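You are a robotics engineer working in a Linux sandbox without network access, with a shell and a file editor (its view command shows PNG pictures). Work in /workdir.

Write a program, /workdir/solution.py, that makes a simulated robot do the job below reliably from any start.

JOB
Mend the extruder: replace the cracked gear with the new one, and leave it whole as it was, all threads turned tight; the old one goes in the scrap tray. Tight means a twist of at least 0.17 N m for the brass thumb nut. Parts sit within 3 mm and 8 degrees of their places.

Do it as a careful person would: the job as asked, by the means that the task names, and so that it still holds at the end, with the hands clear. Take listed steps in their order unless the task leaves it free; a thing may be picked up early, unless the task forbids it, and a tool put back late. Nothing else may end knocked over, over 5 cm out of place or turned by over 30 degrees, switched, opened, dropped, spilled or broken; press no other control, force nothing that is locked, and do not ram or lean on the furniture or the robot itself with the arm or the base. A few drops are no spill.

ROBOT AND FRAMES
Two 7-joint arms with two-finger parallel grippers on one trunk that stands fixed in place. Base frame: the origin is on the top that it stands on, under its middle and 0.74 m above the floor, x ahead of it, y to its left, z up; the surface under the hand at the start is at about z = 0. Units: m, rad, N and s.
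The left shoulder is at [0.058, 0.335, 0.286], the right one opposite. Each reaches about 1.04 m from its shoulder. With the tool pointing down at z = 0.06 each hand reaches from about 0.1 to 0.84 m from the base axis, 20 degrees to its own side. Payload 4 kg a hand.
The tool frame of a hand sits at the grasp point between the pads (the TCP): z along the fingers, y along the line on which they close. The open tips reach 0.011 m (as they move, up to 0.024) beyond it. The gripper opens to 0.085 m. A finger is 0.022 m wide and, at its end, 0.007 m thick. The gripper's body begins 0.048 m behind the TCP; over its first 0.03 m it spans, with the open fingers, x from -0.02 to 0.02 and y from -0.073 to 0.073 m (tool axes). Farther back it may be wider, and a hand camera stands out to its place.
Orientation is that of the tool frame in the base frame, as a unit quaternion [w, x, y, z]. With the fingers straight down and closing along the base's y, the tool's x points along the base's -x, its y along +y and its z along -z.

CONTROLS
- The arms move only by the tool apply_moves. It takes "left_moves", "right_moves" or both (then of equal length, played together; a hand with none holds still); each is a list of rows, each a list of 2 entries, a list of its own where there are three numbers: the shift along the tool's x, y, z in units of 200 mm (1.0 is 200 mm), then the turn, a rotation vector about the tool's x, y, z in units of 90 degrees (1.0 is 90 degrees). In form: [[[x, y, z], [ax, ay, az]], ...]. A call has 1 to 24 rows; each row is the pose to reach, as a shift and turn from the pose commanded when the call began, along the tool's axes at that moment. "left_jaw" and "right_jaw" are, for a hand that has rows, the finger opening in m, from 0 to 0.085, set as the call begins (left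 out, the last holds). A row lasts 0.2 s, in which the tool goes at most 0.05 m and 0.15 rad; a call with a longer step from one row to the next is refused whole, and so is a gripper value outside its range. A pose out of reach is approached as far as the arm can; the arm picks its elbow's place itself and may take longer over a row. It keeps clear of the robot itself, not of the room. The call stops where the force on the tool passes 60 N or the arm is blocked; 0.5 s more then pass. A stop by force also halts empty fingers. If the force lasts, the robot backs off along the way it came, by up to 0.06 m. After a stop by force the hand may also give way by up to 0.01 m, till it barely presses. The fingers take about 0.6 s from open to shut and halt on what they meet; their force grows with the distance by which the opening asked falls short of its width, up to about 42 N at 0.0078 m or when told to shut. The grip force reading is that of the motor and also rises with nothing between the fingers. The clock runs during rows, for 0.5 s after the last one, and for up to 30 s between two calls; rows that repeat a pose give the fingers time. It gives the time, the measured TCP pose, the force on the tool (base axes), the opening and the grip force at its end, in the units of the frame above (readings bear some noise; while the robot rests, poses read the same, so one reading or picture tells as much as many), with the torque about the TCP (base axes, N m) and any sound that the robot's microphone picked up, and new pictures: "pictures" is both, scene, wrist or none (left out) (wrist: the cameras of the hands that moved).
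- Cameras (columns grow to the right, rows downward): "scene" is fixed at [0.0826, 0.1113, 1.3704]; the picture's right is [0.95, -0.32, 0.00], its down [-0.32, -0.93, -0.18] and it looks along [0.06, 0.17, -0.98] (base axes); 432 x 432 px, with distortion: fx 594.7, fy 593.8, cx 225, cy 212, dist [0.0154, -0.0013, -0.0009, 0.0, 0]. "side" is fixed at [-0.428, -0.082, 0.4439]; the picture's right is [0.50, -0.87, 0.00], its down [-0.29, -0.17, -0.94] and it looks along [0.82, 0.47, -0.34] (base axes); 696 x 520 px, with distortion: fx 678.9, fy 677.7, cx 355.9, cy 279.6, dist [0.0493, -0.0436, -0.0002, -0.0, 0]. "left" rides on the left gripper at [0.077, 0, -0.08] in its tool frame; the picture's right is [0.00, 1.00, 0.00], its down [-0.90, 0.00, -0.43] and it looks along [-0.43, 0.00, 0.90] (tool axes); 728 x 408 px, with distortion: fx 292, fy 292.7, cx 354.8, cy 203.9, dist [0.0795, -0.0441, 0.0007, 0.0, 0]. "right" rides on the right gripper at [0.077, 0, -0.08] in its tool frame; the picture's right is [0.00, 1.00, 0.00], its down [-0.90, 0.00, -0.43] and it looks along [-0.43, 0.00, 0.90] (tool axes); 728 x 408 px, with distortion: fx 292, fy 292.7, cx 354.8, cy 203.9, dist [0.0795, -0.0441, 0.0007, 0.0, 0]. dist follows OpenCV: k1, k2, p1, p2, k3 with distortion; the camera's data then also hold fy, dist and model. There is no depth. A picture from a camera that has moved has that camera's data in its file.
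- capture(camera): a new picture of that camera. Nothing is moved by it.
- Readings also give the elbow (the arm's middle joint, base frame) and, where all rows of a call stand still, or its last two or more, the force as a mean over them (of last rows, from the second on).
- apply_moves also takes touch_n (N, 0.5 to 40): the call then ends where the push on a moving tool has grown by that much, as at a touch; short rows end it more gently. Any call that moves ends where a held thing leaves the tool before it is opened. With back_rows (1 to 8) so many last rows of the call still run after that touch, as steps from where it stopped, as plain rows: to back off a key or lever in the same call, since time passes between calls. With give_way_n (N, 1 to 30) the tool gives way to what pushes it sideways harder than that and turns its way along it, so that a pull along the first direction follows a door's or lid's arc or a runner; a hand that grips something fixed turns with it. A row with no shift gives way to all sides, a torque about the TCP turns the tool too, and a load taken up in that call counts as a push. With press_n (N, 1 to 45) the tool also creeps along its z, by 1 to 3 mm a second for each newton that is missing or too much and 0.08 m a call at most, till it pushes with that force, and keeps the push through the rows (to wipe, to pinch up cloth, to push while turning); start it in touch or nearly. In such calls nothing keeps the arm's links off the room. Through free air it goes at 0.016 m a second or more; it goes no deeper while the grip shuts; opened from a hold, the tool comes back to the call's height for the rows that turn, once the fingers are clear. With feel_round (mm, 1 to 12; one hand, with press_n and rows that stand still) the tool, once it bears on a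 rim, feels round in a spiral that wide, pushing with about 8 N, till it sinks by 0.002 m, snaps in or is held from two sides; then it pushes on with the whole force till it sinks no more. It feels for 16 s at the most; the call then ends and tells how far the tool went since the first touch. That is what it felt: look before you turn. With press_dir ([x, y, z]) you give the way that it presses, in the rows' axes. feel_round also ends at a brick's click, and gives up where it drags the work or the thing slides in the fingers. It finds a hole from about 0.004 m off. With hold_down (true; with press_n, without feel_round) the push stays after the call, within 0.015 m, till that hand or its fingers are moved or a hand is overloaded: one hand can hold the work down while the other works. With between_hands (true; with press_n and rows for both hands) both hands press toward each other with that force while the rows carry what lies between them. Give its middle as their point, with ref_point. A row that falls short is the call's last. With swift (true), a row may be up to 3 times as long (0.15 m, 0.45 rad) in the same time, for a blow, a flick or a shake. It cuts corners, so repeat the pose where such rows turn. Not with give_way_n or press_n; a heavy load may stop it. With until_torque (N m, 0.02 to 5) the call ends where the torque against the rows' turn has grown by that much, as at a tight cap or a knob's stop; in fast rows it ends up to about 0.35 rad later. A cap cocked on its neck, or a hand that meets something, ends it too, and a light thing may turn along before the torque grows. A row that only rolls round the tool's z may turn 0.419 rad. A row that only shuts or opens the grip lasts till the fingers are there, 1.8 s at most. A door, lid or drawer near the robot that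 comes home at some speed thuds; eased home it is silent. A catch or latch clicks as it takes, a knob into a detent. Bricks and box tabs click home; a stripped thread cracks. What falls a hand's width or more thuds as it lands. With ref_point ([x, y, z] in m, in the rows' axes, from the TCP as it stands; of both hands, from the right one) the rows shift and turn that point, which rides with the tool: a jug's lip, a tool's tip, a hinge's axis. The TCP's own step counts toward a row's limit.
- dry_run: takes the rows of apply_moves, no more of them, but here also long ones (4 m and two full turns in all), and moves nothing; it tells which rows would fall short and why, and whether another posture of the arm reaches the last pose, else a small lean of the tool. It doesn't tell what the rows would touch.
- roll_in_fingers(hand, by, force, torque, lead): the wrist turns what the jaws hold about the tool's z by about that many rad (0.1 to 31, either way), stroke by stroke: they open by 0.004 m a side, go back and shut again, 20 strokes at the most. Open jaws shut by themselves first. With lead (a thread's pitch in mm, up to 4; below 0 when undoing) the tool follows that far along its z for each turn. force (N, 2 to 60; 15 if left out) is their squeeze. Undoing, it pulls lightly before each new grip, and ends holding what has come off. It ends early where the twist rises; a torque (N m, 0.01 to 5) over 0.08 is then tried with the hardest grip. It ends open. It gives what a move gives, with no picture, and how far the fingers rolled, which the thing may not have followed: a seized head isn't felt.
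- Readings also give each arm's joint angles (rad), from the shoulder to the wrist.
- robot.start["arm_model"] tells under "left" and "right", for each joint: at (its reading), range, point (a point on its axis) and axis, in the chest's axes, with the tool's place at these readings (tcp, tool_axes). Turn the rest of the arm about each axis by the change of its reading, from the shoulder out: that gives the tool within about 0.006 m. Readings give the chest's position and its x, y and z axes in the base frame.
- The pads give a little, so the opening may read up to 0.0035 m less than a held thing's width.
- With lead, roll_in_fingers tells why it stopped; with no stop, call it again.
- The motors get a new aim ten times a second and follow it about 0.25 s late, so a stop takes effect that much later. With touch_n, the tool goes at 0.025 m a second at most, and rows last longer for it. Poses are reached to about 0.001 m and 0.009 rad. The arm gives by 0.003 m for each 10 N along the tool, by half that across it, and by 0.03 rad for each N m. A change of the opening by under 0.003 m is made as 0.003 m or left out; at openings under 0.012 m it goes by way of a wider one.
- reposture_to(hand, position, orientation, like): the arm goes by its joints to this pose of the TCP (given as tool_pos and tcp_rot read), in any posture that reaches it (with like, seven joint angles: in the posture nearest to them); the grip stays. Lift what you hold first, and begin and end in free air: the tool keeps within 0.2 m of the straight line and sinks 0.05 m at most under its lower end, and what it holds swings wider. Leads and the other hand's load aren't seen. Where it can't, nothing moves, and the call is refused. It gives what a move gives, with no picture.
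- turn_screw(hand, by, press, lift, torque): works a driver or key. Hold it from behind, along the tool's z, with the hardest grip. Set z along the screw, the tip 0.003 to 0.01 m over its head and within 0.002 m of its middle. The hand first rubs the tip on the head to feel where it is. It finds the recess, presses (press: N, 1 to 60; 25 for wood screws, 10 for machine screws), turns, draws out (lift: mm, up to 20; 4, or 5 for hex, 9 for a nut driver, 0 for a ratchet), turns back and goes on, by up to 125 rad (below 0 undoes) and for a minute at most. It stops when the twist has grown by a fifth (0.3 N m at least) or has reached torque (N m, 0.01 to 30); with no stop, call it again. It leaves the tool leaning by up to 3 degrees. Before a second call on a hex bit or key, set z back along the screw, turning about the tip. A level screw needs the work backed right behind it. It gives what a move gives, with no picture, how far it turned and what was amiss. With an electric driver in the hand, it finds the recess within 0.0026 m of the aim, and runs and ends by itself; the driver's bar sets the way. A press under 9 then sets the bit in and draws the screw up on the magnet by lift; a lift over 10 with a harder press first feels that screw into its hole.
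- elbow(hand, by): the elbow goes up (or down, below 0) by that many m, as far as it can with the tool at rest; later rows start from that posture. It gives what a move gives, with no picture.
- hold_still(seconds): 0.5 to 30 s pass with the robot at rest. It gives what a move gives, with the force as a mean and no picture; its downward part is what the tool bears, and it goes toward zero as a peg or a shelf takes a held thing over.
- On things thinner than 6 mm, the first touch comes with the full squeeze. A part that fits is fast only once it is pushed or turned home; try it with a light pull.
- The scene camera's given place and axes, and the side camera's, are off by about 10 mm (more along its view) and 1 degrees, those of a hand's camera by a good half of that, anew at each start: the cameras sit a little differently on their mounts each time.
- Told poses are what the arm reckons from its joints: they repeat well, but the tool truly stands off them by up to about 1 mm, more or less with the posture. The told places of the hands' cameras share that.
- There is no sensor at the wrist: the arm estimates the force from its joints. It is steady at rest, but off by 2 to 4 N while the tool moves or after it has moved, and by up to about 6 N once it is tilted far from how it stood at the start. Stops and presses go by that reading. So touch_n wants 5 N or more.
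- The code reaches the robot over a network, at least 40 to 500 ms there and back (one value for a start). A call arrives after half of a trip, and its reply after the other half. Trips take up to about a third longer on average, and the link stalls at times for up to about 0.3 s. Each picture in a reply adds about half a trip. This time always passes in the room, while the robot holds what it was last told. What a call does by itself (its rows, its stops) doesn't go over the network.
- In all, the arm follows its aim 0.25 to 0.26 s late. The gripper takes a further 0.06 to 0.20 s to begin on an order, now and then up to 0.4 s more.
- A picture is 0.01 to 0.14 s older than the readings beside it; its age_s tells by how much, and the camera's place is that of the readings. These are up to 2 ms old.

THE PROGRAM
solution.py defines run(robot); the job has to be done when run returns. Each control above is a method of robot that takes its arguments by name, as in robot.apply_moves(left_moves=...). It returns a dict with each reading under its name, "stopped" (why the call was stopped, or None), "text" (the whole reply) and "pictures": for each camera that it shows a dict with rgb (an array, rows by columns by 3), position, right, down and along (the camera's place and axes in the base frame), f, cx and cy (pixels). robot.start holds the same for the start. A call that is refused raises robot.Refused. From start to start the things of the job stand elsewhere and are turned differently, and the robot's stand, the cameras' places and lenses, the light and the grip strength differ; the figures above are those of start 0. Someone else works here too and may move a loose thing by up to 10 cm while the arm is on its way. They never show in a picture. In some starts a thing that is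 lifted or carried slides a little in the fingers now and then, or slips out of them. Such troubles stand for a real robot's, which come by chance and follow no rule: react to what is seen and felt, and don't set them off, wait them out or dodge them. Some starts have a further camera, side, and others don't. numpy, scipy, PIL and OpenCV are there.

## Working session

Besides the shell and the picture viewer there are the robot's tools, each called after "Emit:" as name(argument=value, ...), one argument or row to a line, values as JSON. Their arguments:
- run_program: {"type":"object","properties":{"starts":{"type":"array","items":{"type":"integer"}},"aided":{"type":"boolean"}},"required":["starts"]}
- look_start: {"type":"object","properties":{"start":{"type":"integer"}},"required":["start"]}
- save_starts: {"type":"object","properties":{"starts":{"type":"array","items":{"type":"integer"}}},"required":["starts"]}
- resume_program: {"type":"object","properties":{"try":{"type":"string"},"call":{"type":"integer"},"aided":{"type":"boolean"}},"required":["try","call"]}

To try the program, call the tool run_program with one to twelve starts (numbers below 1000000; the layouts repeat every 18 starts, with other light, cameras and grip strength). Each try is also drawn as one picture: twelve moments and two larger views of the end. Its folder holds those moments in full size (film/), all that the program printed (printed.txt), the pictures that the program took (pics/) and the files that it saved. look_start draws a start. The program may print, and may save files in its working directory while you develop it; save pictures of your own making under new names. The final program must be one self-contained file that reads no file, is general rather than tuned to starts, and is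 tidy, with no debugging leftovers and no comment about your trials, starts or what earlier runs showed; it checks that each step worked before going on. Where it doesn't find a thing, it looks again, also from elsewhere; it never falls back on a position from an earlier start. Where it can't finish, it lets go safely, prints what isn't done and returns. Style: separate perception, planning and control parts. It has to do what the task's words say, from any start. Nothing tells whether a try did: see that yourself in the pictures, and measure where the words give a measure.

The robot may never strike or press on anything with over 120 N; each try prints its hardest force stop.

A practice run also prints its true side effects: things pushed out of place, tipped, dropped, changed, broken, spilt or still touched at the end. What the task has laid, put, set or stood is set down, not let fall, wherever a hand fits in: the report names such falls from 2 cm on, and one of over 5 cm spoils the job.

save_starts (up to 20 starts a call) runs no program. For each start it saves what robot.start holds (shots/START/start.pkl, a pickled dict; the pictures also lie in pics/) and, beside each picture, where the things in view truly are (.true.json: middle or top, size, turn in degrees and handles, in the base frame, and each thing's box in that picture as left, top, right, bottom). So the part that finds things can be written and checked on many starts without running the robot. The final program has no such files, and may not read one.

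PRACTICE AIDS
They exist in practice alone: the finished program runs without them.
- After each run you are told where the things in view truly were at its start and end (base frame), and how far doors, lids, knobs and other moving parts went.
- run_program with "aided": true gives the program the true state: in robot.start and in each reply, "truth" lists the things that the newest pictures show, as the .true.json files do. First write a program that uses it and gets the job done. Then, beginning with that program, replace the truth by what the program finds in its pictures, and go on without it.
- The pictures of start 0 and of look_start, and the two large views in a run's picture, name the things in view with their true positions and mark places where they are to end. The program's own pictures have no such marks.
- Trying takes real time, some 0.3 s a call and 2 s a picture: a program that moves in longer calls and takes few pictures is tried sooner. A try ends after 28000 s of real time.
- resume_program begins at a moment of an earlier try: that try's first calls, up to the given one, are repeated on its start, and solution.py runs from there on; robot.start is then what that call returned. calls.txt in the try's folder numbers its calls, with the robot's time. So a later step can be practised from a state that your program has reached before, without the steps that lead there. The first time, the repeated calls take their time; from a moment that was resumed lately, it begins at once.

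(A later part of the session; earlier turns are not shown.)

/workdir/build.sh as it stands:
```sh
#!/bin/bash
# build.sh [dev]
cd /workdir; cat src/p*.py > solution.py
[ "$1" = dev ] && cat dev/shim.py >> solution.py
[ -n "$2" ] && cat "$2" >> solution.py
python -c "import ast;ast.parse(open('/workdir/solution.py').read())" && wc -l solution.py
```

Emit:
run_program(
  starts=[307,314,315,316,317,318,319,320,322,323,324,325],
  aided=true,
)

```text
start 307: the program ran to its end; ended at 780 s after 400 calls; force stops 0; side effects: none; picture: runs/041_start307/film.png
truly, at the start (base frame, m): gear middle [0.224, 0.301, 0.013], turned 129.0 degrees; idler bridge middle [0.043, 0.148, 0.055], turned -129.0 degrees; brass thumb nut middle [0.078, 0.192, 0.078], turned -129.0 degrees; brass thumb nut middle [0.007, 0.105, 0.078], turned -129.0 degrees; cracked gear middle [0.038, 0.142, 0.052], turned -129.0 degrees; tray top [0.239, 0.458, 0.004], turned 11.0 degrees; leaflet middle [0.399, 0.039, 0.133], turned -124.0 degrees; scrap tray middle [0.239, 0.458, 0.015], turned 11.0 degrees
truly, at the end (base frame, m): gear middle [0.037, 0.142, 0.052], turned 133.0 degrees; idler bridge middle [0.043, 0.148, 0.055], turned -129.0 degrees; brass thumb nut middle [0.078, 0.192, 0.078], turned -172.0 degrees; brass thumb nut middle [0.007, 0.105, 0.078], turned -88.0 degrees; cracked gear middle [0.237, 0.459, 0.017], turned 155.0 degrees; tray top [0.239, 0.458, 0.004], turned 11.0 degrees; leaflet middle [0.399, 0.039, 0.133], turned -124.0 degrees
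(400) real 1550 s, cpu 25 s, calls 400, pictures 60 [0.071, 0.085, 0.085]

start 314: the program ran to its end; ended at 919 s after 399 calls; force stops 0; side effects: none; picture: runs/041_start314/film.png
truly, at the start (base frame, m): gear middle [0.256, 0.318, 0.013], turned -19.0 degrees; idler bridge middle [0.098, 0.187, 0.055], turned -137.0 degrees; brass thumb nut middle [0.139, 0.225, 0.078], turned -137.0 degrees; brass thumb nut middle [0.057, 0.149, 0.078], turned -137.0 degrees; cracked gear middle [0.092, 0.181, 0.052], turned -137.0 degrees; tray top [0.382, 0.477, 0.004], turned -121.0 degrees; leaflet middle [0.384, 0.033, 0.133], turned -133.0 degrees; scrap tray middle [0.382, 0.477, 0.015], turned -121.0 degrees
truly, at the end (base frame, m): gear middle [0.093, 0.182, 0.052], turned -54.0 degrees; idler bridge middle [0.098, 0.187, 0.055], turned -137.0 degrees; brass thumb nut middle [0.139, 0.225, 0.078], turned 151.0 degrees; brass thumb nut middle [0.057, 0.149, 0.078], turned -88.0 degrees; cracked gear middle [0.38, 0.477, 0.017], turned 141.0 degrees; tray top [0.382, 0.477, 0.004], turned -121.0 degrees; leaflet middle [0.384, 0.033, 0.133], turned -133.0 degrees
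(399) real 1752 s, cpu 24 s, calls 399, pictures 60 [0.071, 0.085, 0.085]

start 315: the program ran to its end; ended at 913 s after 495 calls; force stops 0; side effects: none; picture: runs/041_start315/film.png
truly, at the start (base frame, m): gear middle [0.235, 0.461, 0.013], turned 74.0 degrees; idler bridge middle [0.088, 0.2, 0.055], turned -138.0 degrees; brass thumb nut middle [0.13, 0.237, 0.078], turned -138.0 degrees; brass thumb nut middle [0.046, 0.162, 0.078], turned -138.0 degrees; cracked gear middle [0.082, 0.194, 0.052], turned -138.0 degrees; tray top [0.475, 0.441, 0.004], turned -138.0 degrees; leaflet middle [0.454, 0.079, 0.133], turned -132.0 degrees; scrap tray middle [0.475, 0.441, 0.015], turned -138.0 degrees
truly, at the end (base frame, m): gear middle [0.082, 0.194, 0.052], turned -27.0 degrees; idler bridge middle [0.088, 0.2, 0.055], turned -138.0 degrees; brass thumb nut middle [0.13, 0.237, 0.078], turned 54.0 degrees; brass thumb nut middle [0.046, 0.162, 0.078], turned -89.0 degrees; cracked gear middle [0.474, 0.442, 0.017], turned -134.0 degrees; tray top [0.475, 0.441, 0.004], turned -138.0 degrees; leaflet middle [0.454, 0.079, 0.133], turned -132.0 degrees
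(495) real 1771 s, cpu 32 s, calls 495, pictures 70 [0.071, 0.085, 0.085]

start 316: the program ran to its end; ended at 825 s after 453 calls; force stops 0; side effects: none; picture: runs/041_start316/film.png
truly, at the start (base frame, m): gear middle [0.265, 0.386, 0.013], turned 40.0 degrees; idler bridge middle [0.116, 0.201, 0.055], turned -140.0 degrees; brass thumb nut middle [0.159, 0.236, 0.078], turned -140.0 degrees; brass thumb nut middle [0.073, 0.165, 0.078], turned -140.0 degrees; cracked gear middle [0.11, 0.195, 0.052], turned -140.0 degrees; tray top [0.441, 0.472, 0.004], turned -140.0 degrees; leaflet middle [0.451, 0.074, 0.133], turned -150.0 degrees; scrap tray middle [0.441, 0.472, 0.015], turned -140.0 degrees
truly, at the end (base frame, m): gear middle [0.109, 0.196, 0.052], turned 39.0 degrees; idler bridge middle [0.115, 0.201, 0.055], turned -140.0 degrees; brass thumb nut middle [0.159, 0.236, 0.078], turned -156.0 degrees; brass thumb nut middle [0.073, 0.165, 0.078], turned -90.0 degrees; cracked gear middle [0.44, 0.472, 0.017], turned -132.0 degrees; tray top [0.441, 0.472, 0.004], turned -140.0 degrees; leaflet middle [0.451, 0.074, 0.133], turned -150.0 degrees
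(453) real 1638 s, cpu 31 s, calls 453, pictures 72 [0.071, 0.085, 0.085]

start 317: the program ran to its end; ended at 812 s after 428 calls; force stops 0; side effects: none; picture: runs/041_start317/film.png
truly, at the start (base frame, m): gear middle [0.269, 0.313, 0.013], turned -177.0 degrees; idler bridge middle [0.101, 0.192, 0.055], turned -138.0 degrees; brass thumb nut middle [0.142, 0.23, 0.078], turned -138.0 degrees; brass thumb nut middle [0.059, 0.155, 0.078], turned -138.0 degrees; cracked gear middle [0.095, 0.187, 0.052], turned -138.0 degrees; tray top [0.483, 0.452, 0.004], turned -155.0 degrees; leaflet middle [0.371, -0.017, 0.133], turned -154.0 degrees; scrap tray middle [0.483, 0.452, 0.015], turned -155.0 degrees
truly, at the end (base frame, m): gear middle [0.095, 0.187, 0.052], turned 152.0 degrees; idler bridge middle [0.101, 0.192, 0.055], turned -138.0 degrees; brass thumb nut middle [0.142, 0.23, 0.078], turned 135.0 degrees; brass thumb nut middle [0.059, 0.155, 0.078], turned -88.0 degrees; cracked gear middle [0.482, 0.453, 0.017], turned -133.0 degrees; tray top [0.483, 0.452, 0.004], turned -155.0 degrees; leaflet middle [0.371, -0.017, 0.133], turned -154.0 degrees
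(428) real 1620 s, cpu 30 s, calls 428, pictures 68 [0.071, 0.085, 0.085]

start 318: the program ran to its end; ended at 993 s after 522 calls; force stops 0; side effects: none; picture: runs/041_start318/film.png
truly, at the start (base frame, m): gear middle [0.321, 0.417, 0.013], turned 56.0 degrees; idler bridge middle [0.085, 0.183, 0.055], turned -136.0 degrees; brass thumb nut middle [0.125, 0.222, 0.078], turned -136.0 degrees; brass thumb nut middle [0.044, 0.145, 0.078], turned -136.0 degrees; cracked gear middle [0.079, 0.178, 0.052], turned -136.0 degrees; tray top [0.4, 0.537, 0.004], turned -117.0 degrees; leaflet middle [0.403, 0.181, 0.133], turned -133.0 degrees; scrap tray middle [0.4, 0.537, 0.015], turned -117.0 degrees
truly, at the end (base frame, m): gear middle [0.079, 0.178, 0.052], turned 70.0 degrees; idler bridge middle [0.085, 0.184, 0.055], turned -136.0 degrees; brass thumb nut middle [0.125, 0.222, 0.078], turned -105.0 degrees; brass thumb nut middle [0.044, 0.145, 0.078], turned -76.0 degrees; cracked gear middle [0.399, 0.538, 0.017], turned -167.0 degrees; tray top [0.4, 0.537, 0.004], turned -117.0 degrees; leaflet middle [0.403, 0.181, 0.133], turned -133.0 degrees
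(522) real 1939 s, cpu 49 s, calls 522, pictures 81 [0.071, 0.085, 0.085]

start 319: the program ran to its end; ended at 792 s after 411 calls; force stops 0; side effects: none; picture: runs/041_start319/film.png
truly, at the start (base frame, m): gear middle [0.278, 0.334, 0.013], turned 109.0 degrees; idler bridge middle [0.067, 0.166, 0.055], turned -133.0 degrees; brass thumb nut middle [0.105, 0.207, 0.078], turned -133.0 degrees; brass thumb nut middle [0.029, 0.125, 0.078], turned -133.0 degrees; cracked gear middle [0.062, 0.16, 0.052], turned -133.0 degrees; tray top [0.241, 0.474, 0.004], turned -36.0 degrees; leaflet middle [0.353, 0.138, 0.133], turned -132.0 degrees; scrap tray middle [0.241, 0.474, 0.015], turned -36.0 degrees
truly, at the end (base frame, m): gear middle [0.062, 0.161, 0.052], turned 101.0 degrees; idler bridge middle [0.067, 0.166, 0.055], turned -133.0 degrees; brass thumb nut middle [0.105, 0.207, 0.078], turned -114.0 degrees; brass thumb nut middle [0.029, 0.125, 0.078], turned -65.0 degrees; cracked gear middle [0.24, 0.473, 0.017], turned 141.0 degrees; tray top [0.241, 0.474, 0.004], turned -36.0 degrees; leaflet middle [0.353, 0.138, 0.133], turned -132.0 degrees
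(411) real 1569 s, cpu 24 s, calls 411, pictures 58 [0.071, 0.085, 0.085]

start 320: the program ran to its end; ended at 886 s after 476 calls; force stops 0; side effects: none; picture: runs/041_start320/film.png
truly, at the start (base frame, m): gear middle [0.193, 0.335, 0.013], turned 122.0 degrees; idler bridge middle [0.111, 0.221, 0.055], turned -138.0 degrees; brass thumb nut middle [0.153, 0.258, 0.078], turned -138.0 degrees; brass thumb nut middle [0.07, 0.183, 0.078], turned -138.0 degrees; cracked gear middle [0.106, 0.215, 0.052], turned -138.0 degrees; tray top [0.462, 0.517, 0.004], turned -111.0 degrees; leaflet middle [0.443, 0.073, 0.133], turned -130.0 degrees; scrap tray middle [0.462, 0.517, 0.015], turned -111.0 degrees
truly, at the end (base frame, m): gear middle [0.106, 0.215, 0.052], turned 2.0 degrees; idler bridge middle [0.112, 0.22, 0.055], turned -138.0 degrees; brass thumb nut middle [0.153, 0.258, 0.078], turned 52.0 degrees; brass thumb nut middle [0.07, 0.183, 0.078], turned 151.0 degrees; cracked gear middle [0.46, 0.519, 0.017], turned -143.0 degrees; tray top [0.462, 0.517, 0.004], turned -111.0 degrees; leaflet middle [0.443, 0.073, 0.133], turned -130.0 degrees
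(476) real 1737 s, cpu 30 s, calls 476, pictures 71 [0.071, 0.085, 0.085]

start 322: the program ran to its end; ended at 932 s after 409 calls; force stops 0; side effects: none; picture: runs/041_start322/film.png
truly, at the start (base frame, m): gear middle [0.286, 0.322, 0.013], turned -24.0 degrees; idler bridge middle [0.082, 0.17, 0.055], turned -134.0 degrees; brass thumb nut middle [0.121, 0.21, 0.078], turned -134.0 degrees; brass thumb nut middle [0.042, 0.13, 0.078], turned -134.0 degrees; cracked gear middle [0.076, 0.164, 0.052], turned -134.0 degrees; tray top [0.298, 0.477, 0.004], turned -50.0 degrees; leaflet middle [0.436, 0.014, 0.133], turned -140.0 degrees; scrap tray middle [0.298, 0.477, 0.015], turned -50.0 degrees
truly, at the end (base frame, m): gear middle [0.076, 0.165, 0.052], turned -37.0 degrees; idler bridge middle [0.081, 0.17, 0.055], turned -134.0 degrees; brass thumb nut middle [0.121, 0.21, 0.078], turned 42.0 degrees; brass thumb nut middle [0.042, 0.13, 0.078], turned -103.0 degrees; cracked gear middle [0.296, 0.476, 0.017], turned 138.0 degrees; tray top [0.298, 0.477, 0.004], turned -50.0 degrees; leaflet middle [0.436, 0.014, 0.133], turned -140.0 degrees
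(409) real 1810 s, cpu 24 s, calls 409, pictures 62 [0.071, 0.085, 0.085]

start 323: the program ran to its end; ended at 899 s after 483 calls; force stops 0; side effects: none; picture: runs/041_start323/film.png
truly, at the start (base frame, m): gear middle [0.218, 0.37, 0.013], turned -134.0 degrees; idler bridge middle [0.13, 0.196, 0.055], turned -141.0 degrees; brass thumb nut middle [0.173, 0.232, 0.078], turned -141.0 degrees; brass thumb nut middle [0.087, 0.16, 0.078], turned -141.0 degrees; cracked gear middle [0.124, 0.191, 0.052], turned -141.0 degrees; tray top [0.543, 0.424, 0.004], turned -159.0 degrees; leaflet middle [0.297, 0.098, 0.133], turned -145.0 degrees; scrap tray middle [0.543, 0.424, 0.015], turned -159.0 degrees
truly, at the end (base frame, m): gear middle [0.124, 0.191, 0.052], turned -156.0 degrees; idler bridge middle [0.13, 0.196, 0.055], turned -141.0 degrees; brass thumb nut middle [0.173, 0.232, 0.078], turned -130.0 degrees; brass thumb nut middle [0.087, 0.16, 0.078], turned -75.0 degrees; cracked gear middle [0.543, 0.425, 0.017], turned -145.0 degrees; tray top [0.543, 0.424, 0.004], turned -159.0 degrees; leaflet middle [0.297, 0.098, 0.133], turned -145.0 degrees
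(483) real 1768 s, cpu 32 s, calls 483, pictures 77 [0.071, 0.085, 0.085]

start 324: the program ran to its end; ended at 897 s after 466 calls; force stops 0; side effects: none; picture: runs/041_start324/film.png
truly, at the start (base frame, m): gear middle [0.214, 0.373, 0.013], turned 35.0 degrees; idler bridge middle [0.115, 0.212, 0.055], turned -137.0 degrees; brass thumb nut middle [0.156, 0.25, 0.078], turned -137.0 degrees; brass thumb nut middle [0.074, 0.173, 0.078], turned -137.0 degrees; cracked gear middle [0.109, 0.206, 0.052], turned -137.0 degrees; tray top [0.498, 0.464, 0.004], turned -125.0 degrees; leaflet middle [0.416, 0.049, 0.133], turned -127.0 degrees; scrap tray middle [0.498, 0.464, 0.015], turned -125.0 degrees
truly, at the end (base frame, m): gear middle [0.109, 0.206, 0.052], turned 57.0 degrees; idler bridge middle [0.115, 0.212, 0.055], turned -137.0 degrees; brass thumb nut middle [0.156, 0.25, 0.078], turned 162.0 degrees; brass thumb nut middle [0.074, 0.173, 0.078], turned -144.0 degrees; cracked gear middle [0.498, 0.464, 0.017], turned -148.0 degrees; tray top [0.498, 0.464, 0.004], turned -125.0 degrees; leaflet middle [0.416, 0.049, 0.133], turned -127.0 degrees
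(466) real 1759 s, cpu 31 s, calls 466, pictures 70 [0.071, 0.085, 0.085]

start 325: the program ran to its end; ended at 788 s after 401 calls; force stops 0; side effects: none; picture: runs/041_start325/film.png
truly, at the start (base frame, m): gear middle [0.224, 0.301, 0.013], turned 129.0 degrees; idler bridge middle [0.043, 0.148, 0.055], turned -129.0 degrees; brass thumb nut middle [0.078, 0.192, 0.078], turned -129.0 degrees; brass thumb nut middle [0.007, 0.105, 0.078], turned -129.0 degrees; cracked gear middle [0.038, 0.142, 0.052], turned -129.0 degrees; tray top [0.239, 0.458, 0.004], turned 11.0 degrees; leaflet middle [0.399, 0.039, 0.133], turned -124.0 degrees; scrap tray middle [0.239, 0.458, 0.015], turned 11.0 degrees; circuit board middle [0.662, 0.278, 0.007], turned -139.0 degrees
truly, at the end (base frame, m): gear middle [0.037, 0.142, 0.052], turned 133.0 degrees; idler bridge middle [0.042, 0.148, 0.055], turned -129.0 degrees; brass thumb nut middle [0.078, 0.192, 0.078], turned -175.0 degrees; brass thumb nut middle [0.007, 0.105, 0.078], turned -87.0 degrees; cracked gear middle [0.239, 0.457, 0.017], turned 153.0 degrees; tray top [0.239, 0.458, 0.004], turned 11.0 degrees; leaflet middle [0.399, 0.039, 0.133], turned -124.0 degrees
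(401) real 1553 s, cpu 25 s, calls 401, pictures 61 [0.071, 0.085, 0.085]
```

```bash
cd /workdir && rm -rf src_042 && cp -r src src_042 && ./build.sh && grep -n "open(\|pickle\|truth" solution.py; df -h /workdir | tail -1
```

```text
2635 solution.py
/dev/vda        252G   14G   68G  17% /
```

Emit:
run_program(
  starts=[1000,1001,1002,1003,1004,1006,1007,1008,1009,1010,1011,1012],
)

```text
start 1000: the program ran to its end; ended at 860 s after 475 calls; force stops 0; side effects: none; picture: runs/042_start1000/film.png
truly, at the start (base frame, m): gear middle [0.265, 0.386, 0.013], turned 40.0 degrees; idler bridge middle [0.116, 0.201, 0.055], turned -140.0 degrees; brass thumb nut middle [0.159, 0.236, 0.078], turned -140.0 degrees; brass thumb nut middle [0.073, 0.165, 0.078], turned -140.0 degrees; cracked gear middle [0.109, 0.195, 0.052], turned -140.0 degrees; tray top [0.441, 0.472, 0.004], turned -140.0 degrees; leaflet middle [0.451, 0.075, 0.133], turned -150.0 degrees; scrap tray middle [0.441, 0.472, 0.015], turned -140.0 degrees
truly, at the end (base frame, m): gear middle [0.109, 0.196, 0.052], turned -3.0 degrees; idler bridge middle [0.115, 0.201, 0.055], turned -140.0 degrees; brass thumb nut middle [0.159, 0.236, 0.078], turned -170.0 degrees; brass thumb nut middle [0.073, 0.165, 0.078], turned -92.0 degrees; cracked gear middle [0.44, 0.472, 0.017], turned -132.0 degrees; tray top [0.441, 0.472, 0.004], turned -140.0 degrees; leaflet middle [0.451, 0.075, 0.133], turned -150.0 degrees
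Done: finding the parts.
Done: taking the first nut off.
Done: taking the second nut off.
Done: taking the bridge off.
Done: taking the cracked gear off.
Done: putting the cracked gear in the tray.
Done: fitting the new gear.
Done: fitting the bridge.
Done: tightening the second nut.
Done: tightening the first nut.
Done: going over the nuts again.

start 1001: the program ran to its end; ended at 780 s after 397 calls; force stops 0; side effects: none; picture: runs/042_start1001/film.png
truly, at the start (base frame, m): gear middle [0.269, 0.313, 0.013], turned -177.0 degrees; idler bridge middle [0.101, 0.192, 0.055], turned -138.0 degrees; brass thumb nut middle [0.142, 0.23, 0.078], turned -138.0 degrees; brass thumb nut middle [0.059, 0.155, 0.078], turned -138.0 degrees; cracked gear middle [0.095, 0.187, 0.052], turned -138.0 degrees; tray top [0.483, 0.452, 0.004], turned -155.0 degrees; leaflet middle [0.371, -0.017, 0.133], turned -154.0 degrees; scrap tray middle [0.483, 0.452, 0.015], turned -155.0 degrees
truly, at the end (base frame, m): gear middle [0.095, 0.188, 0.052], turned 138.0 degrees; idler bridge middle [0.1, 0.193, 0.055], turned -137.0 degrees; brass thumb nut middle [0.142, 0.23, 0.078], turned 135.0 degrees; brass thumb nut middle [0.059, 0.155, 0.078], turned -84.0 degrees; cracked gear middle [0.483, 0.452, 0.017], turned -132.0 degrees; tray top [0.483, 0.452, 0.004], turned -155.0 degrees; leaflet middle [0.371, -0.017, 0.133], turned -154.0 degrees
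Done: finding the parts.
Done: taking the first nut off.
Done: taking the second nut off.
Done: taking the bridge off.
Done: taking the cracked gear off.
Done: putting the cracked gear in the tray.
Done: fitting the new gear.
Done: fitting the bridge.
Done: tightening the second nut.
Done: tightening the first nut.
Done: going over the nuts again.

start 1002: the program ran to its end; ended at 930 s after 481 calls; force stops 0; side effects: none; picture: runs/042_start1002/film.png
truly, at the start (base frame, m): gear middle [0.321, 0.417, 0.013], turned 56.0 degrees; idler bridge middle [0.085, 0.183, 0.055], turned -136.0 degrees; brass thumb nut middle [0.125, 0.222, 0.078], turned -136.0 degrees; brass thumb nut middle [0.044, 0.145, 0.078], turned -136.0 degrees; cracked gear middle [0.079, 0.178, 0.052], turned -136.0 degrees; tray top [0.4, 0.537, 0.004], turned -117.0 degrees; leaflet middle [0.403, 0.181, 0.133], turned -133.0 degrees; scrap tray middle [0.4, 0.537, 0.015], turned -117.0 degrees
truly, at the end (base frame, m): gear middle [0.079, 0.178, 0.052], turned 2.0 degrees; idler bridge middle [0.085, 0.184, 0.055], turned -136.0 degrees; brass thumb nut middle [0.125, 0.222, 0.078], turned -102.0 degrees; brass thumb nut middle [0.044, 0.145, 0.078], turned -67.0 degrees; cracked gear middle [0.399, 0.537, 0.017], turned 145.0 degrees; tray top [0.4, 0.537, 0.004], turned -117.0 degrees; leaflet middle [0.403, 0.181, 0.133], turned -133.0 degrees
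Done: finding the parts.
Done: taking the first nut off.
Done: taking the second nut off.
Done: taking the bridge off.
Done: taking the cracked gear off.
Done: putting the cracked gear in the tray.
Done: fitting the new gear.
Done: fitting the bridge.
Done: tightening the second nut.
Done: tightening the first nut.
Done: going over the nuts again.

start 1003: the program ran to its end; ended at 972 s after 427 calls; force stops 0; side effects: none; picture: runs/042_start1003/film.png
truly, at the start (base frame, m): gear middle [0.278, 0.334, 0.013], turned 109.0 degrees; idler bridge middle [0.067, 0.166, 0.055], turned -133.0 degrees; brass thumb nut middle [0.105, 0.207, 0.078], turned -133.0 degrees; brass thumb nut middle [0.029, 0.125, 0.078], turned -133.0 degrees; cracked gear middle [0.062, 0.16, 0.052], turned -133.0 degrees; tray top [0.241, 0.474, 0.004], turned -36.0 degrees; leaflet middle [0.353, 0.138, 0.133], turned -132.0 degrees; scrap tray middle [0.241, 0.474, 0.015], turned -36.0 degrees
truly, at the end (base frame, m): gear middle [0.062, 0.161, 0.052], turned 101.0 degrees; idler bridge middle [0.067, 0.167, 0.055], turned -133.0 degrees; brass thumb nut middle [0.105, 0.207, 0.078], turned 29.0 degrees; brass thumb nut middle [0.029, 0.125, 0.078], turned -61.0 degrees; cracked gear middle [0.239, 0.475, 0.017], turned 142.0 degrees; tray top [0.241, 0.474, 0.004], turned -36.0 degrees; leaflet middle [0.353, 0.138, 0.133], turned -132.0 degrees
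Done: finding the parts.
Done: taking the first nut off.
Done: taking the second nut off.
Done: taking the bridge off.
Done: taking the cracked gear off.
Done: putting the cracked gear in the tray.
Done: fitting the new gear.
Done: fitting the bridge.
Done: tightening the second nut.
Done: tightening the first nut.
Done: going over the nuts again.

start 1004: the program ran to its end; ended at 831 s after 465 calls; force stops 0; side effects: none; picture: runs/042_start1004/film.png
truly, at the start (base frame, m): gear middle [0.193, 0.335, 0.013], turned 122.0 degrees; idler bridge middle [0.111, 0.221, 0.055], turned -138.0 degrees; brass thumb nut middle [0.153, 0.258, 0.078], turned -138.0 degrees; brass thumb nut middle [0.07, 0.183, 0.078], turned -138.0 degrees; cracked gear middle [0.106, 0.215, 0.052], turned -138.0 degrees; tray top [0.462, 0.517, 0.004], turned -111.0 degrees; leaflet middle [0.443, 0.073, 0.133], turned -130.0 degrees; scrap tray middle [0.462, 0.517, 0.015], turned -111.0 degrees
truly, at the end (base frame, m): gear middle [0.106, 0.216, 0.052], turned 41.0 degrees; idler bridge middle [0.112, 0.22, 0.055], turned -138.0 degrees; brass thumb nut middle [0.153, 0.258, 0.078], turned 134.0 degrees; brass thumb nut middle [0.07, 0.183, 0.078], turned 102.0 degrees; cracked gear middle [0.461, 0.519, 0.017], turned -136.0 degrees; tray top [0.462, 0.517, 0.004], turned -111.0 degrees; leaflet middle [0.443, 0.073, 0.133], turned -130.0 degrees
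Done: finding the parts.
Done: taking the first nut off.
Done: taking the second nut off.
Done: taking the bridge off.
Done: taking the cracked gear off.
Done: putting the cracked gear in the tray.
Done: fitting the new gear.
Done: fitting the bridge.
Done: tightening the second nut.
Done: tightening the first nut.
Stopped while going over the nuts again: no hand has room to turn the nut.
Not done: going over the nuts again.

start 1006: the program ran to its end; ended at 808 s after 427 calls; force stops 0; side effects: none; picture: runs/042_start1006/film.png
truly, at the start (base frame, m): gear middle [0.286, 0.322, 0.013], turned -24.0 degrees; idler bridge middle [0.082, 0.17, 0.055], turned -134.0 degrees; brass thumb nut middle [0.121, 0.21, 0.078], turned -134.0 degrees; brass thumb nut middle [0.043, 0.13, 0.078], turned -134.0 degrees; cracked gear middle [0.076, 0.164, 0.052], turned -134.0 degrees; tray top [0.298, 0.477, 0.004], turned -50.0 degrees; leaflet middle [0.436, 0.014, 0.133], turned -140.0 degrees; scrap tray middle [0.298, 0.477, 0.015], turned -50.0 degrees
truly, at the end (base frame, m): gear middle [0.076, 0.165, 0.052], turned -37.0 degrees; idler bridge middle [0.082, 0.17, 0.055], turned -134.0 degrees; brass thumb nut middle [0.121, 0.21, 0.078], turned -168.0 degrees; brass thumb nut middle [0.043, 0.13, 0.078], turned -106.0 degrees; cracked gear middle [0.297, 0.476, 0.017], turned 139.0 degrees; tray top [0.298, 0.477, 0.004], turned -50.0 degrees; leaflet middle [0.436, 0.014, 0.133], turned -140.0 degrees
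Done: finding the parts.
Done: taking the first nut off.
Done: taking the second nut off.
Done: taking the bridge off.
Done: taking the cracked gear off.
Done: putting the cracked gear in the tray.
Done: fitting the new gear.
Done: fitting the bridge.
Done: tightening the second nut.
Done: tightening the first nut.
Done: going over the nuts again.

start 1007: the program ran to its end; ended at 550 s after 230 calls; force stops 0; side effects: none; picture: runs/042_start1007/film.png
truly, at the start (base frame, m): gear middle [0.218, 0.37, 0.013], turned -134.0 degrees; idler bridge middle [0.13, 0.196, 0.055], turned -141.0 degrees; brass thumb nut middle [0.173, 0.232, 0.078], turned -141.0 degrees; brass thumb nut middle [0.087, 0.16, 0.078], turned -141.0 degrees; cracked gear middle [0.124, 0.191, 0.052], turned -141.0 degrees; tray top [0.543, 0.424, 0.004], turned -159.0 degrees; leaflet middle [0.297, 0.098, 0.133], turned -145.0 degrees; scrap tray middle [0.543, 0.424, 0.015], turned -159.0 degrees
truly, at the end (base frame, m): gear middle [0.218, 0.37, 0.013], turned -134.0 degrees; idler bridge middle [0.13, 0.196, 0.055], turned -141.0 degrees; brass thumb nut middle [0.25, 0.276, 0.007], turned -31.0 degrees; brass thumb nut middle [-0.029, 0.157, 0.007], turned 102.0 degrees; cracked gear middle [0.124, 0.191, 0.052], turned -141.0 degrees; tray top [0.543, 0.424, 0.004], turned -159.0 degrees; leaflet middle [0.297, 0.098, 0.133], turned -145.0 degrees
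Done: finding the parts.
Done: taking the first nut off.
Done: taking the second nut off.
Stopped while taking the bridge off: the idler bridge keeps slipping back.
Not done: taking the bridge off, taking the cracked gear off, putting the cracked gear in the tray, fitting the new gear, fitting the bridge, tightening the second nut, tightening the first nut, going over the nuts again.

start 1008: the program ran to its end; ended at 1085 s after 487 calls; force stops 0; side effects: none; picture: runs/042_start1008/film.png
truly, at the start (base frame, m): gear middle [0.214, 0.373, 0.013], turned 35.0 degrees; idler bridge middle [0.115, 0.212, 0.055], turned -137.0 degrees; brass thumb nut middle [0.156, 0.25, 0.078], turned -137.0 degrees; brass thumb nut middle [0.074, 0.173, 0.078], turned -137.0 degrees; cracked gear middle [0.109, 0.206, 0.052], turned -137.0 degrees; tray top [0.498, 0.464, 0.004], turned -125.0 degrees; leaflet middle [0.416, 0.049, 0.133], turned -127.0 degrees; scrap tray middle [0.498, 0.464, 0.015], turned -125.0 degrees
truly, at the end (base frame, m): gear middle [0.109, 0.207, 0.052], turned -26.0 degrees; idler bridge middle [0.115, 0.211, 0.055], turned -137.0 degrees; brass thumb nut middle [0.156, 0.25, 0.078], turned 170.0 degrees; brass thumb nut middle [0.074, 0.173, 0.078], turned 82.0 degrees; cracked gear middle [0.498, 0.464, 0.017], turned -145.0 degrees; tray top [0.498, 0.464, 0.004], turned -125.0 degrees; leaflet middle [0.416, 0.049, 0.133], turned -127.0 degrees
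Done: finding the parts.
Done: taking the first nut off.
Done: taking the second nut off.
Done: taking the bridge off.
Done: taking the cracked gear off.
Done: putting the cracked gear in the tray.
Done: fitting the new gear.
Done: fitting the bridge.
Done: tightening the second nut.
Done: tightening the first nut.
Done: going over the nuts again.

start 1009: the program ran to its end; ended at 809 s after 404 calls; force stops 0; side effects: none; picture: runs/042_start1009/film.png
truly, at the start (base frame, m): gear middle [0.224, 0.301, 0.013], turned 129.0 degrees; idler bridge middle [0.043, 0.148, 0.055], turned -129.0 degrees; brass thumb nut middle [0.078, 0.192, 0.078], turned -129.0 degrees; brass thumb nut middle [0.007, 0.105, 0.078], turned -129.0 degrees; cracked gear middle [0.038, 0.142, 0.052], turned -129.0 degrees; tray top [0.239, 0.458, 0.004], turned 11.0 degrees; leaflet middle [0.399, 0.039, 0.133], turned -124.0 degrees; scrap tray middle [0.239, 0.458, 0.015], turned 11.0 degrees; circuit board middle [0.662, 0.278, 0.007], turned -139.0 degrees; orange filament spool middle [0.762, 0.467, 0.032], turned 166.0 degrees
truly, at the end (base frame, m): gear middle [0.037, 0.142, 0.052], turned 133.0 degrees; idler bridge middle [0.043, 0.148, 0.055], turned -129.0 degrees; brass thumb nut middle [0.078, 0.192, 0.078], turned 120.0 degrees; brass thumb nut middle [0.007, 0.105, 0.078], turned -93.0 degrees; cracked gear middle [0.237, 0.457, 0.017], turned 152.0 degrees; tray top [0.239, 0.458, 0.004], turned 11.0 degrees; leaflet middle [0.399, 0.039, 0.133], turned -124.0 degrees
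Done: finding the parts.
Done: taking the first nut off.
Done: taking the second nut off.
Done: taking the bridge off.
Done: taking the cracked gear off.
Done: putting the cracked gear in the tray.
Done: fitting the new gear.
Done: fitting the bridge.
Done: tightening the second nut.
Done: tightening the first nut.
Done: going over the nuts again.

start 1010: the program ran to its end; ended at 794 s after 446 calls; force stops 0; side effects: none; picture: runs/042_start1010/film.png
truly, at the start (base frame, m): gear middle [0.217, -0.046, 0.013], turned 86.0 degrees; idler bridge middle [0.108, 0.161, 0.055], turned 93.0 degrees; brass thumb nut middle [0.111, 0.105, 0.078], turned 93.0 degrees; brass thumb nut middle [0.106, 0.217, 0.078], turned 93.0 degrees; cracked gear middle [0.108, 0.169, 0.052], turned 93.0 degrees; tray top [0.107, -0.182, 0.004], turned -160.0 degrees
truly, at the end (base frame, m): gear middle [0.108, 0.169, 0.052], turned 79.0 degrees; idler bridge middle [0.108, 0.161, 0.055], turned 93.0 degrees; brass thumb nut middle [0.111, 0.105, 0.078], turned 143.0 degrees; brass thumb nut middle [0.106, 0.217, 0.078], turned -82.0 degrees; cracked gear middle [0.109, -0.18, 0.017], turned 109.0 degrees; tray top [0.107, -0.182, 0.004], turned -160.0 degrees; orange t-shirt middle [0.008, 0.687, 0.002], its own corners (two of the hem, then the upper outer ends) [[0.232, 0.864, 0.002], [0.247, 0.531, 0.002], [-0.095, 0.43, 0.003], [-0.118, 0.934, 0.003]], the middle of its top edge [-0.194, 0.678, 0.002], 100% lying open
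Done: finding the parts.
Done: taking the first nut off.
Done: taking the second nut off.
Done: taking the bridge off.
Done: taking the cracked gear off.
Done: putting the cracked gear in the tray.
Done: fitting the new gear.
Done: fitting the bridge.
Done: tightening the second nut.
Done: tightening the first nut.
Done: going over the nuts again.

start 1011: the program ran to its end; ended at 721 s after 394 calls; force stops 0; side effects: none; picture: runs/042_start1011/film.png
truly, at the start (base frame, m): gear middle [0.231, 0.235, 0.013], turned -16.0 degrees; idler bridge middle [0.07, 0.167, 0.055], turned -134.0 degrees; brass thumb nut middle [0.108, 0.207, 0.078], turned -134.0 degrees; brass thumb nut middle [0.031, 0.126, 0.078], turned -134.0 degrees; cracked gear middle [0.064, 0.161, 0.052], turned -134.0 degrees; tray top [0.171, 0.445, 0.004], turned -127.0 degrees; leaflet middle [0.351, -0.022, 0.133], turned -150.0 degrees; scrap tray middle [0.171, 0.445, 0.015], turned -127.0 degrees
truly, at the end (base frame, m): gear middle [0.064, 0.161, 0.052], turned -23.0 degrees; idler bridge middle [0.07, 0.167, 0.055], turned -133.0 degrees; brass thumb nut middle [0.108, 0.207, 0.078], turned 92.0 degrees; brass thumb nut middle [0.031, 0.126, 0.078], turned -82.0 degrees; cracked gear middle [0.17, 0.446, 0.017], turned 172.0 degrees; tray top [0.171, 0.445, 0.004], turned -127.0 degrees; leaflet middle [0.351, -0.022, 0.133], turned -150.0 degrees
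Done: finding the parts.
Done: taking the first nut off.
Done: taking the second nut off.
Done: taking the bridge off.
Done: taking the cracked gear off.
Done: putting the cracked gear in the tray.
Done: fitting the new gear.
Done: fitting the bridge.
Done: tightening the second nut.
Done: tightening the first nut.
Done: going over the nuts again.

start 1012: the program ran to its end; ended at 845 s after 394 calls; force stops 0; side effects: none; picture: runs/042_start1012/film.png
truly, at the start (base frame, m): gear middle [0.322, 0.285, 0.013], turned -19.0 degrees; idler bridge middle [0.105, 0.2, 0.055], turned -137.0 degrees; brass thumb nut middle [0.146, 0.238, 0.078], turned -137.0 degrees; brass thumb nut middle [0.065, 0.161, 0.078], turned -137.0 degrees; cracked gear middle [0.099, 0.194, 0.052], turned -137.0 degrees; tray top [0.205, 0.404, 0.004], turned 66.0 degrees; leaflet middle [0.475, 0.076, 0.133], turned -128.0 degrees; scrap tray middle [0.205, 0.404, 0.015], turned 66.0 degrees
truly, at the end (base frame, m): gear middle [0.1, 0.194, 0.052], turned -40.0 degrees; idler bridge middle [0.105, 0.2, 0.055], turned -137.0 degrees; brass thumb nut middle [0.146, 0.238, 0.078], turned 112.0 degrees; brass thumb nut middle [0.065, 0.161, 0.078], turned -117.0 degrees; cracked gear middle [0.205, 0.405, 0.017], turned -127.0 degrees; tray top [0.205, 0.404, 0.004], turned 66.0 degrees; leaflet middle [0.475, 0.076, 0.133], turned -128.0 degrees
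Done: finding the parts.
Done: taking the first nut off.
Done: taking the second nut off.
Done: taking the bridge off.
Done: taking the cracked gear off.
Done: putting the cracked gear in the tray.
Done: fitting the new gear.
Done: fitting the bridge.
Done: tightening the second nut.
Done: tightening the first nut.
Done: going over the nuts again.
```

```bash
cd /workdir && cp solution.py solution_042.py && ls runs/042_start1007 && tail -75 runs/042_start1007/calls.txt | cut -c1-140 | head -40; tail -22 runs/042_start1004/calls.txt | cut -c1-140
```

```text
calls.txt
film
film.png
pics
printed.txt
solution.py
156 450.9 s apply_moves
157 451.1 s capture
158 452.0 s dry_run
159 453.1 s apply_moves
160 453.3 s capture
161 454.7 s dry_run
162 455.9 s apply_moves
163 456.1 s capture
164 456.7 s dry_run
165 459.8 s apply_moves
166 460.0 s capture
167 460.8 s dry_run
168 464.9 s apply_moves
169 469.1 s apply_moves
170 469.3 s capture
171 470.2 s dry_run
172 471.6 s apply_moves
173 471.8 s capture
174 473.2 s dry_run
175 474.5 s apply_moves
176 474.7 s capture
177 475.4 s dry_run
178 478.2 s apply_moves
179 480.7 s apply_moves
180 481.0 s capture
181 481.5 s dry_run
182 484.6 s apply_moves
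183 484.8 s capture
184 485.7 s dry_run
185 486.8 s apply_moves
186 487.0 s capture
187 488.3 s dry_run
188 489.6 s apply_moves
189 489.8 s capture
190 490.3 s dry_run
191 493.4 s apply_moves
192 493.6 s capture
193 494.3 s dry_run
194 498.3 s apply_moves
195 499.2 s apply_moves
444 805.9 s apply_moves
445 808.4 s apply_moves
446 808.5 s capture
447 809.8 s apply_moves
448 812.2 s apply_moves
449 813.2 s apply_moves
450 814.8 s apply_moves
451 814.9 s capture
452 817.3 s elbow
453 818.7 s apply_moves
454 818.8 s capture
455 820.1 s apply_moves
456 821.5 s apply_moves
457 822.5 s apply_moves
458 823.9 s apply_moves
459 824.0 s capture
460 825.5 s apply_moves
461 826.3 s apply_moves
462 826.4 s dry_run
463 827.8 s apply_moves
464 828.0 s dry_run
465 830.7 s apply_moves
```

```bash
cd /workdir && ./build.sh dev
```

```text
2796 solution.py
```

Emit:
run_program(
  starts=[1004,1007],
  aided=true,
)

```text
start 1004: the program ran to its end; ended at 894 s after 517 calls; force stops 0; side effects: none; picture: runs/043_start1004/film.png
truly, at the start (base frame, m): gear middle [0.193, 0.335, 0.013], turned 122.0 degrees; idler bridge middle [0.111, 0.221, 0.055], turned -138.0 degrees; brass thumb nut middle [0.153, 0.258, 0.078], turned -138.0 degrees; brass thumb nut middle [0.07, 0.183, 0.078], turned -138.0 degrees; cracked gear middle [0.106, 0.215, 0.052], turned -138.0 degrees; tray top [0.462, 0.517, 0.004], turned -111.0 degrees; leaflet middle [0.443, 0.073, 0.133], turned -130.0 degrees; scrap tray middle [0.462, 0.517, 0.015], turned -111.0 degrees
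truly, at the end (base frame, m): gear middle [0.105, 0.215, 0.052], turned 28.0 degrees; idler bridge middle [0.112, 0.22, 0.055], turned -137.0 degrees; brass thumb nut middle [0.153, 0.258, 0.078], turned 51.0 degrees; brass thumb nut middle [0.07, 0.183, 0.078], turned 48.0 degrees; cracked gear middle [0.46, 0.518, 0.017], turned -143.0 degrees; tray top [0.462, 0.517, 0.004], turned -111.0 degrees; leaflet middle [0.443, 0.073, 0.133], turned -130.0 degrees
(269) TROUBLE Dropped the thumb nut slipped out of the fingers
(323) VERDICT recovered thumb nut from 269  1.00/t180/z0 0.93/t0/z0
(517) real 1470 s, cpu 55 s, calls 517, pictures 77 [0.071, 0.085, 0.085]

start 1007: the program ran to its end; ended at 547 s after 225 calls; force stops 0; side effects: none; picture: runs/043_start1007/film.png
truly, at the start (base frame, m): gear middle [0.218, 0.37, 0.013], turned -134.0 degrees; idler bridge middle [0.13, 0.196, 0.055], turned -141.0 degrees; brass thumb nut middle [0.173, 0.232, 0.078], turned -141.0 degrees; brass thumb nut middle [0.087, 0.16, 0.078], turned -141.0 degrees; cracked gear middle [0.124, 0.191, 0.052], turned -141.0 degrees; tray top [0.543, 0.424, 0.004], turned -159.0 degrees; leaflet middle [0.297, 0.098, 0.133], turned -145.0 degrees; scrap tray middle [0.543, 0.424, 0.015], turned -159.0 degrees
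truly, at the end (base frame, m): gear middle [0.218, 0.37, 0.013], turned -134.0 degrees; idler bridge middle [0.13, 0.196, 0.055], turned -141.0 degrees; brass thumb nut middle [0.25, 0.277, 0.007], turned -30.0 degrees; brass thumb nut middle [-0.03, 0.156, 0.007], turned 105.0 degrees; cracked gear middle [0.124, 0.191, 0.052], turned -141.0 degrees; tray top [0.543, 0.424, 0.004], turned -159.0 degrees; leaflet middle [0.297, 0.098, 0.133], turned -145.0 degrees
(141) TROUBLE Blocked no hand reaches the idler bridge
(156) VERDICT recovered idler bridge from 141 on seat
(156) TROUBLE Blocked no hand reaches the idler bridge
(168) VERDICT recovered idler bridge from 156 on seat
(168) TROUBLE Blocked no hand reaches the idler bridge
(182) VERDICT recovered idler bridge from 168 on seat
(182) TROUBLE Blocked no hand reaches the idler bridge
(195) VERDICT recovered idler bridge from 182 on seat
(195) TROUBLE Blocked no hand reaches the idler bridge
(208) VERDICT recovered idler bridge from 195 on seat
(208) TROUBLE Blocked no hand reaches the idler bridge
(220) VERDICT recovered idler bridge from 208 on seat
(220) TROUBLE Trouble the idler bridge keeps slipping back
Stopped while taking the bridge off: the idler bridge keeps slipping back.
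Not done: taking the bridge off, taking the cracked gear off, putting the cracked gear in the tray, fitting the new gear, fitting the bridge, tightening the second nut, tightening the first nut, going over the nuts again.
(225) real 808 s, cpu 37 s, calls 225, pictures 38
```

```bash
cd /workdir/dev && python lg.py 043_start1007 0 40 | grep -v "^#.*go<\|dry" | cut -c1-170 | head -40; python lg.py 043_start1007 136 142 | cut -c1-200; cat t8.py; grep -n "def state" -A14 t44.py; python t8.py 043_start1007
```

```text
=== step 0 begins after call 0
 search extruder reach 0.7 score 0.20 [0.148 0.2062 0. ] ERR [18. 10.2 0. ] yaw 1.0 
 search extruder reach 0.1 score 0.45 [0.1272 0.2041 0. ]
 locate extruder 0.68 [ 0.1247 0.2046 -0.0017] ERR [-6.3 7.6 -1.7] yaw 179.9 
 search extruder reach 0.06 score 0.19 [0.1504 0.2067 0. ] ERR [20.4 10.7 -0. ] yaw -0.7 
 search extruder reach 0.06 score 0.18 [0.1518 0.2067 0. ] ERR [21.8 10.7 -0. ] yaw -0.7 
 search extruder reach 0.06 score 0.05 [0.1736 0.1921 0. ] ERR [43.6 -3.9 0. ] yaw -148.5 
 search leaflet reach 0.7 score 0.73 [0.2955 0.1099 0. ] ERR [-1.5 11.9 -0.5] yaw 3.3 
 search leaflet reach 0.7 score 0.72 [0.2936 0.1084 0. ] ERR [-3.4 10.4 -0.5] yaw 3.3 
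 search leaflet reach 0.7 score 0.60 [0.2924 0.1084 0. ] ERR [-4.6 10.4 -0.5] yaw 1.6 
 search leaflet reach 0.7 score 0.11 [-0.0404 -0.0857 0. ]
 search extruder reach 0.035 score 0.46 [0.1193 0.2043 0. ]
 locate extruder 0.67 [0.121 0.2023 0.0005] ERR [-9.8 6. 0.5] yaw 0.2 
 search extruder reach 0.035 score 0.10 [0.1228 0.1948 0. ]
 locate extruder NONE
 search extruder reach 0.035 score 0.26 [0.1207 0.2052 0. ]
 locate extruder 0.51 [ 0.1219 0.2042 -0.0001] ERR [-9.5 8.1 -0.1] yaw -0.5 
 search extruder reach 0.035 score 0.38 [0.1317 0.1988 0. ]
 locate extruder 0.69 [ 0.1328 0.1987 -0.0001] ERR [ 2.4 2.3 -0.1] yaw -0.2 
 search extruder reach 0.035 score 0.78 [0.1278 0.1974 0. ]
 locate extruder 0.72 [ 0.1294 0.1961 -0.0002] ERR [-0.8 0.3 -0.2] yaw 0.1 
 search extruder reach 0.035 score 0.68 [0.1294 0.1959 0. ]
 locate extruder 0.60 [0.1308 0.1961 0. ] ERR [0.1 0. 0. ] yaw -0.1 
 calibrate True 7 [ 8.6 -2.2 -14.3 -4. -3. 6.9] [0.1296 0.196 0. ] -140.82110774995002 ERR [-0.4 -0. -0. ] yaw 0.2  [0.65 0.65 0.7 0.48 0.71 0.74 0.67]
 search extruder reach 0.06 score 0.20 [0.1255 0.2043 0. ] ERR [-4.5 8.3 -0. ] yaw -0.7 
 search extruder reach 0.06 score 0.19 [0.1255 0.2043 0. ] ERR [-4.5 8.3 -0. ] yaw -0.7 
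 search extruder reach 0.06 score 0.05 [0.1484 0.1898 0. ] ERR [18.4 -6.2 0. ] yaw -148.5 
 search leaflet reach 0.7 score 0.75 [0.2986 0.1022 0. ] ERR [ 1.6 4.2 -0.5] yaw 3.3 
 search leaflet reach 0.7 score 0.76 [0.3017 0.1038 0. ] ERR [ 4.7 5.8 -0.5] yaw 3.3 
 search leaflet reach 0.7 score 0.59 [0.2971 0.1038 0. ] ERR [ 0.1 5.8 -0.5] yaw -1.9 
 search leaflet reach 0.7 score 0.11 [-0.0219 -0.1042 0. ]
 search leaflet reach 0.03 score 0.42 [0.2971 0.0992 0. ]
 locate leaflet NONE
 search leaflet reach 0.03 score 0.20 [0.2948 0.1038 0. ]
 locate leaflet NONE
 search leaflet reach 0.03 score 0.34 [0.2924 0.0992 0. ]
 locate leaflet NONE
 search leaflet reach 0.03 score 0.06 [0.2786 0.0899 0. ]
 locate leaflet NONE
 search leaflet reach 0.03 score 0.04 [0.2924 0.0992 0. ]
#136 t419.8 l go<travel<set_down n10 p[-0.0353 0.1537 0.0686] y-147.9 l19.9 o0.0240 g32 F[2.5, -0.1, -0.1] q7 -0.12 e0.07
#137 t422.6 l descend<set_down<lay_aside n10 p[-0.0352 0.1521 0.0299] y-147.3 l20.0 o0.0240 g33 F[2.2, -0.3, -0.5] q7 -0.20 e0.06 STOP row 10 (left hand): touch
#138 t423.7 l descend<set_down<lay_aside n2 p[-0.0352 0.1522 0.0298] y-147.3 l20.0 o0.0240 g33 F[2.7, -0.1, -0.6] q7 -0.20 e0.06 STOP row 2 (left hand): touch
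#139 t425.1 l set_jaw<release<set_down n1 j0.035 p[-0.035 0.1525 0.0299] y-147.2 l19.8 o0.0348 g0 F[1.9, -2.1, -0.9] q7 -0.22 e0.06
#140 t426.1 l go<set_down<lay_aside n2 p[-0.035 0.1531 0.0992] y-147.3 l19.8 o0.0348 g0 F[1.0, -0.3, -0.6] q7 -0.06 e0.07
 search thumb nut reach 0.02 score 1.00 [-0.0299 0.1553 0. ]
 locate thumb nut 0.64 [-0.0297 0.1555 0. ] ERR [ 0.3 -0.5 0. ] yaw -0.0 
=== step 3 begins after call 141
 TROUBLE Blocked no hand reaches the idler bridge
from mod import *
run=sys.argv[1]; d=pickle.load(open('/workdir/runs/%s/space.pkl'%run,'rb'))
P=Planner({'left':np.array([.06,.33,.286]),'right':np.array([.06,-.33,.286])})
P.space.air=np.unpackbits(d['air'])[:np.prod(Space.SHAPE)].reshape(Space.SHAPE).astype(bool); P.space.bare=d['bare']; P.space.refresh(P.body)
ims=[]
for k in (0,5,10,15,20,25):
    im=np.zeros(Space.SHAPE[:2]+(3,),np.uint8); im[P.space.depth[:,:,k]>0]=(120,120,120); im[P.space.depth[:,:,k]>0.04]=(200,200,200)
    if k==0: im[P.space.bare]=(120,170,220)
    im=cv2.resize(im[::-1,::-1],None,fx=3,fy=3,interpolation=cv2.INTER_NEAREST)
    for n,o,y,w in d['things']:
        c=(o-Space.LOW)/0.01; cv2.circle(im,(int((Space.SHAPE[1]-c[1]-.5)*3),int((Space.SHAPE[0]-c[0]-.5)*3)),3,(0,0,255),-1)
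    ims.append(im)
sheet(ims,3)
31:def state(run,step):
32-    R=thaw(run,step); R.planner.refused={'left':[],'right':[]}; R.planner.space.depth=None; return R
33-if __name__=='__main__':
34-  tot={}
35-  for run in ['033_start1','033_start7','033_start13','033_start4','033_start12','033_start3']:
36-    R=state(run,2); rng=np.random.default_rng(1); P=R.planner
37-    for part,tilt in ((NUT,90),(NUT,180),(NEW_GEAR,143),(BRIDGE,90),(BRIDGE,180)):
38-      for k in range(3):
39-        thing=Thing(part,None); 
40-        while True:
41-            mid=R.extruder.frame.origin+np.r_[rng.uniform(-.2,.2,2),0]
42-            A=turn_z(rng.uniform(0,7))@turn([tilt*DEGREE,0,0]); f=Frame(mid-A@part.middle,A); thing.frame=f.shifted(-part.lowest(f)*UP)
43-            if P.room(thing,thing.footprint()).min()>.005 and mid[0]>.08 and level_distance(mid,(.06,.33))>.12: break
44-        P.things.append(thing); t0=time.time(); n,h=sim(R,thing); P.things.remove(thing); tot.setdefault((part.name,tilt),[]).append(n)
45-        if len(sys.argv)>1 and n>=int(sys.argv[1]): print(run[9:],part.name,tilt,mid[:2].round(2),n,*h,'%.0fs'%(time.time()-t0),flush=True)
```

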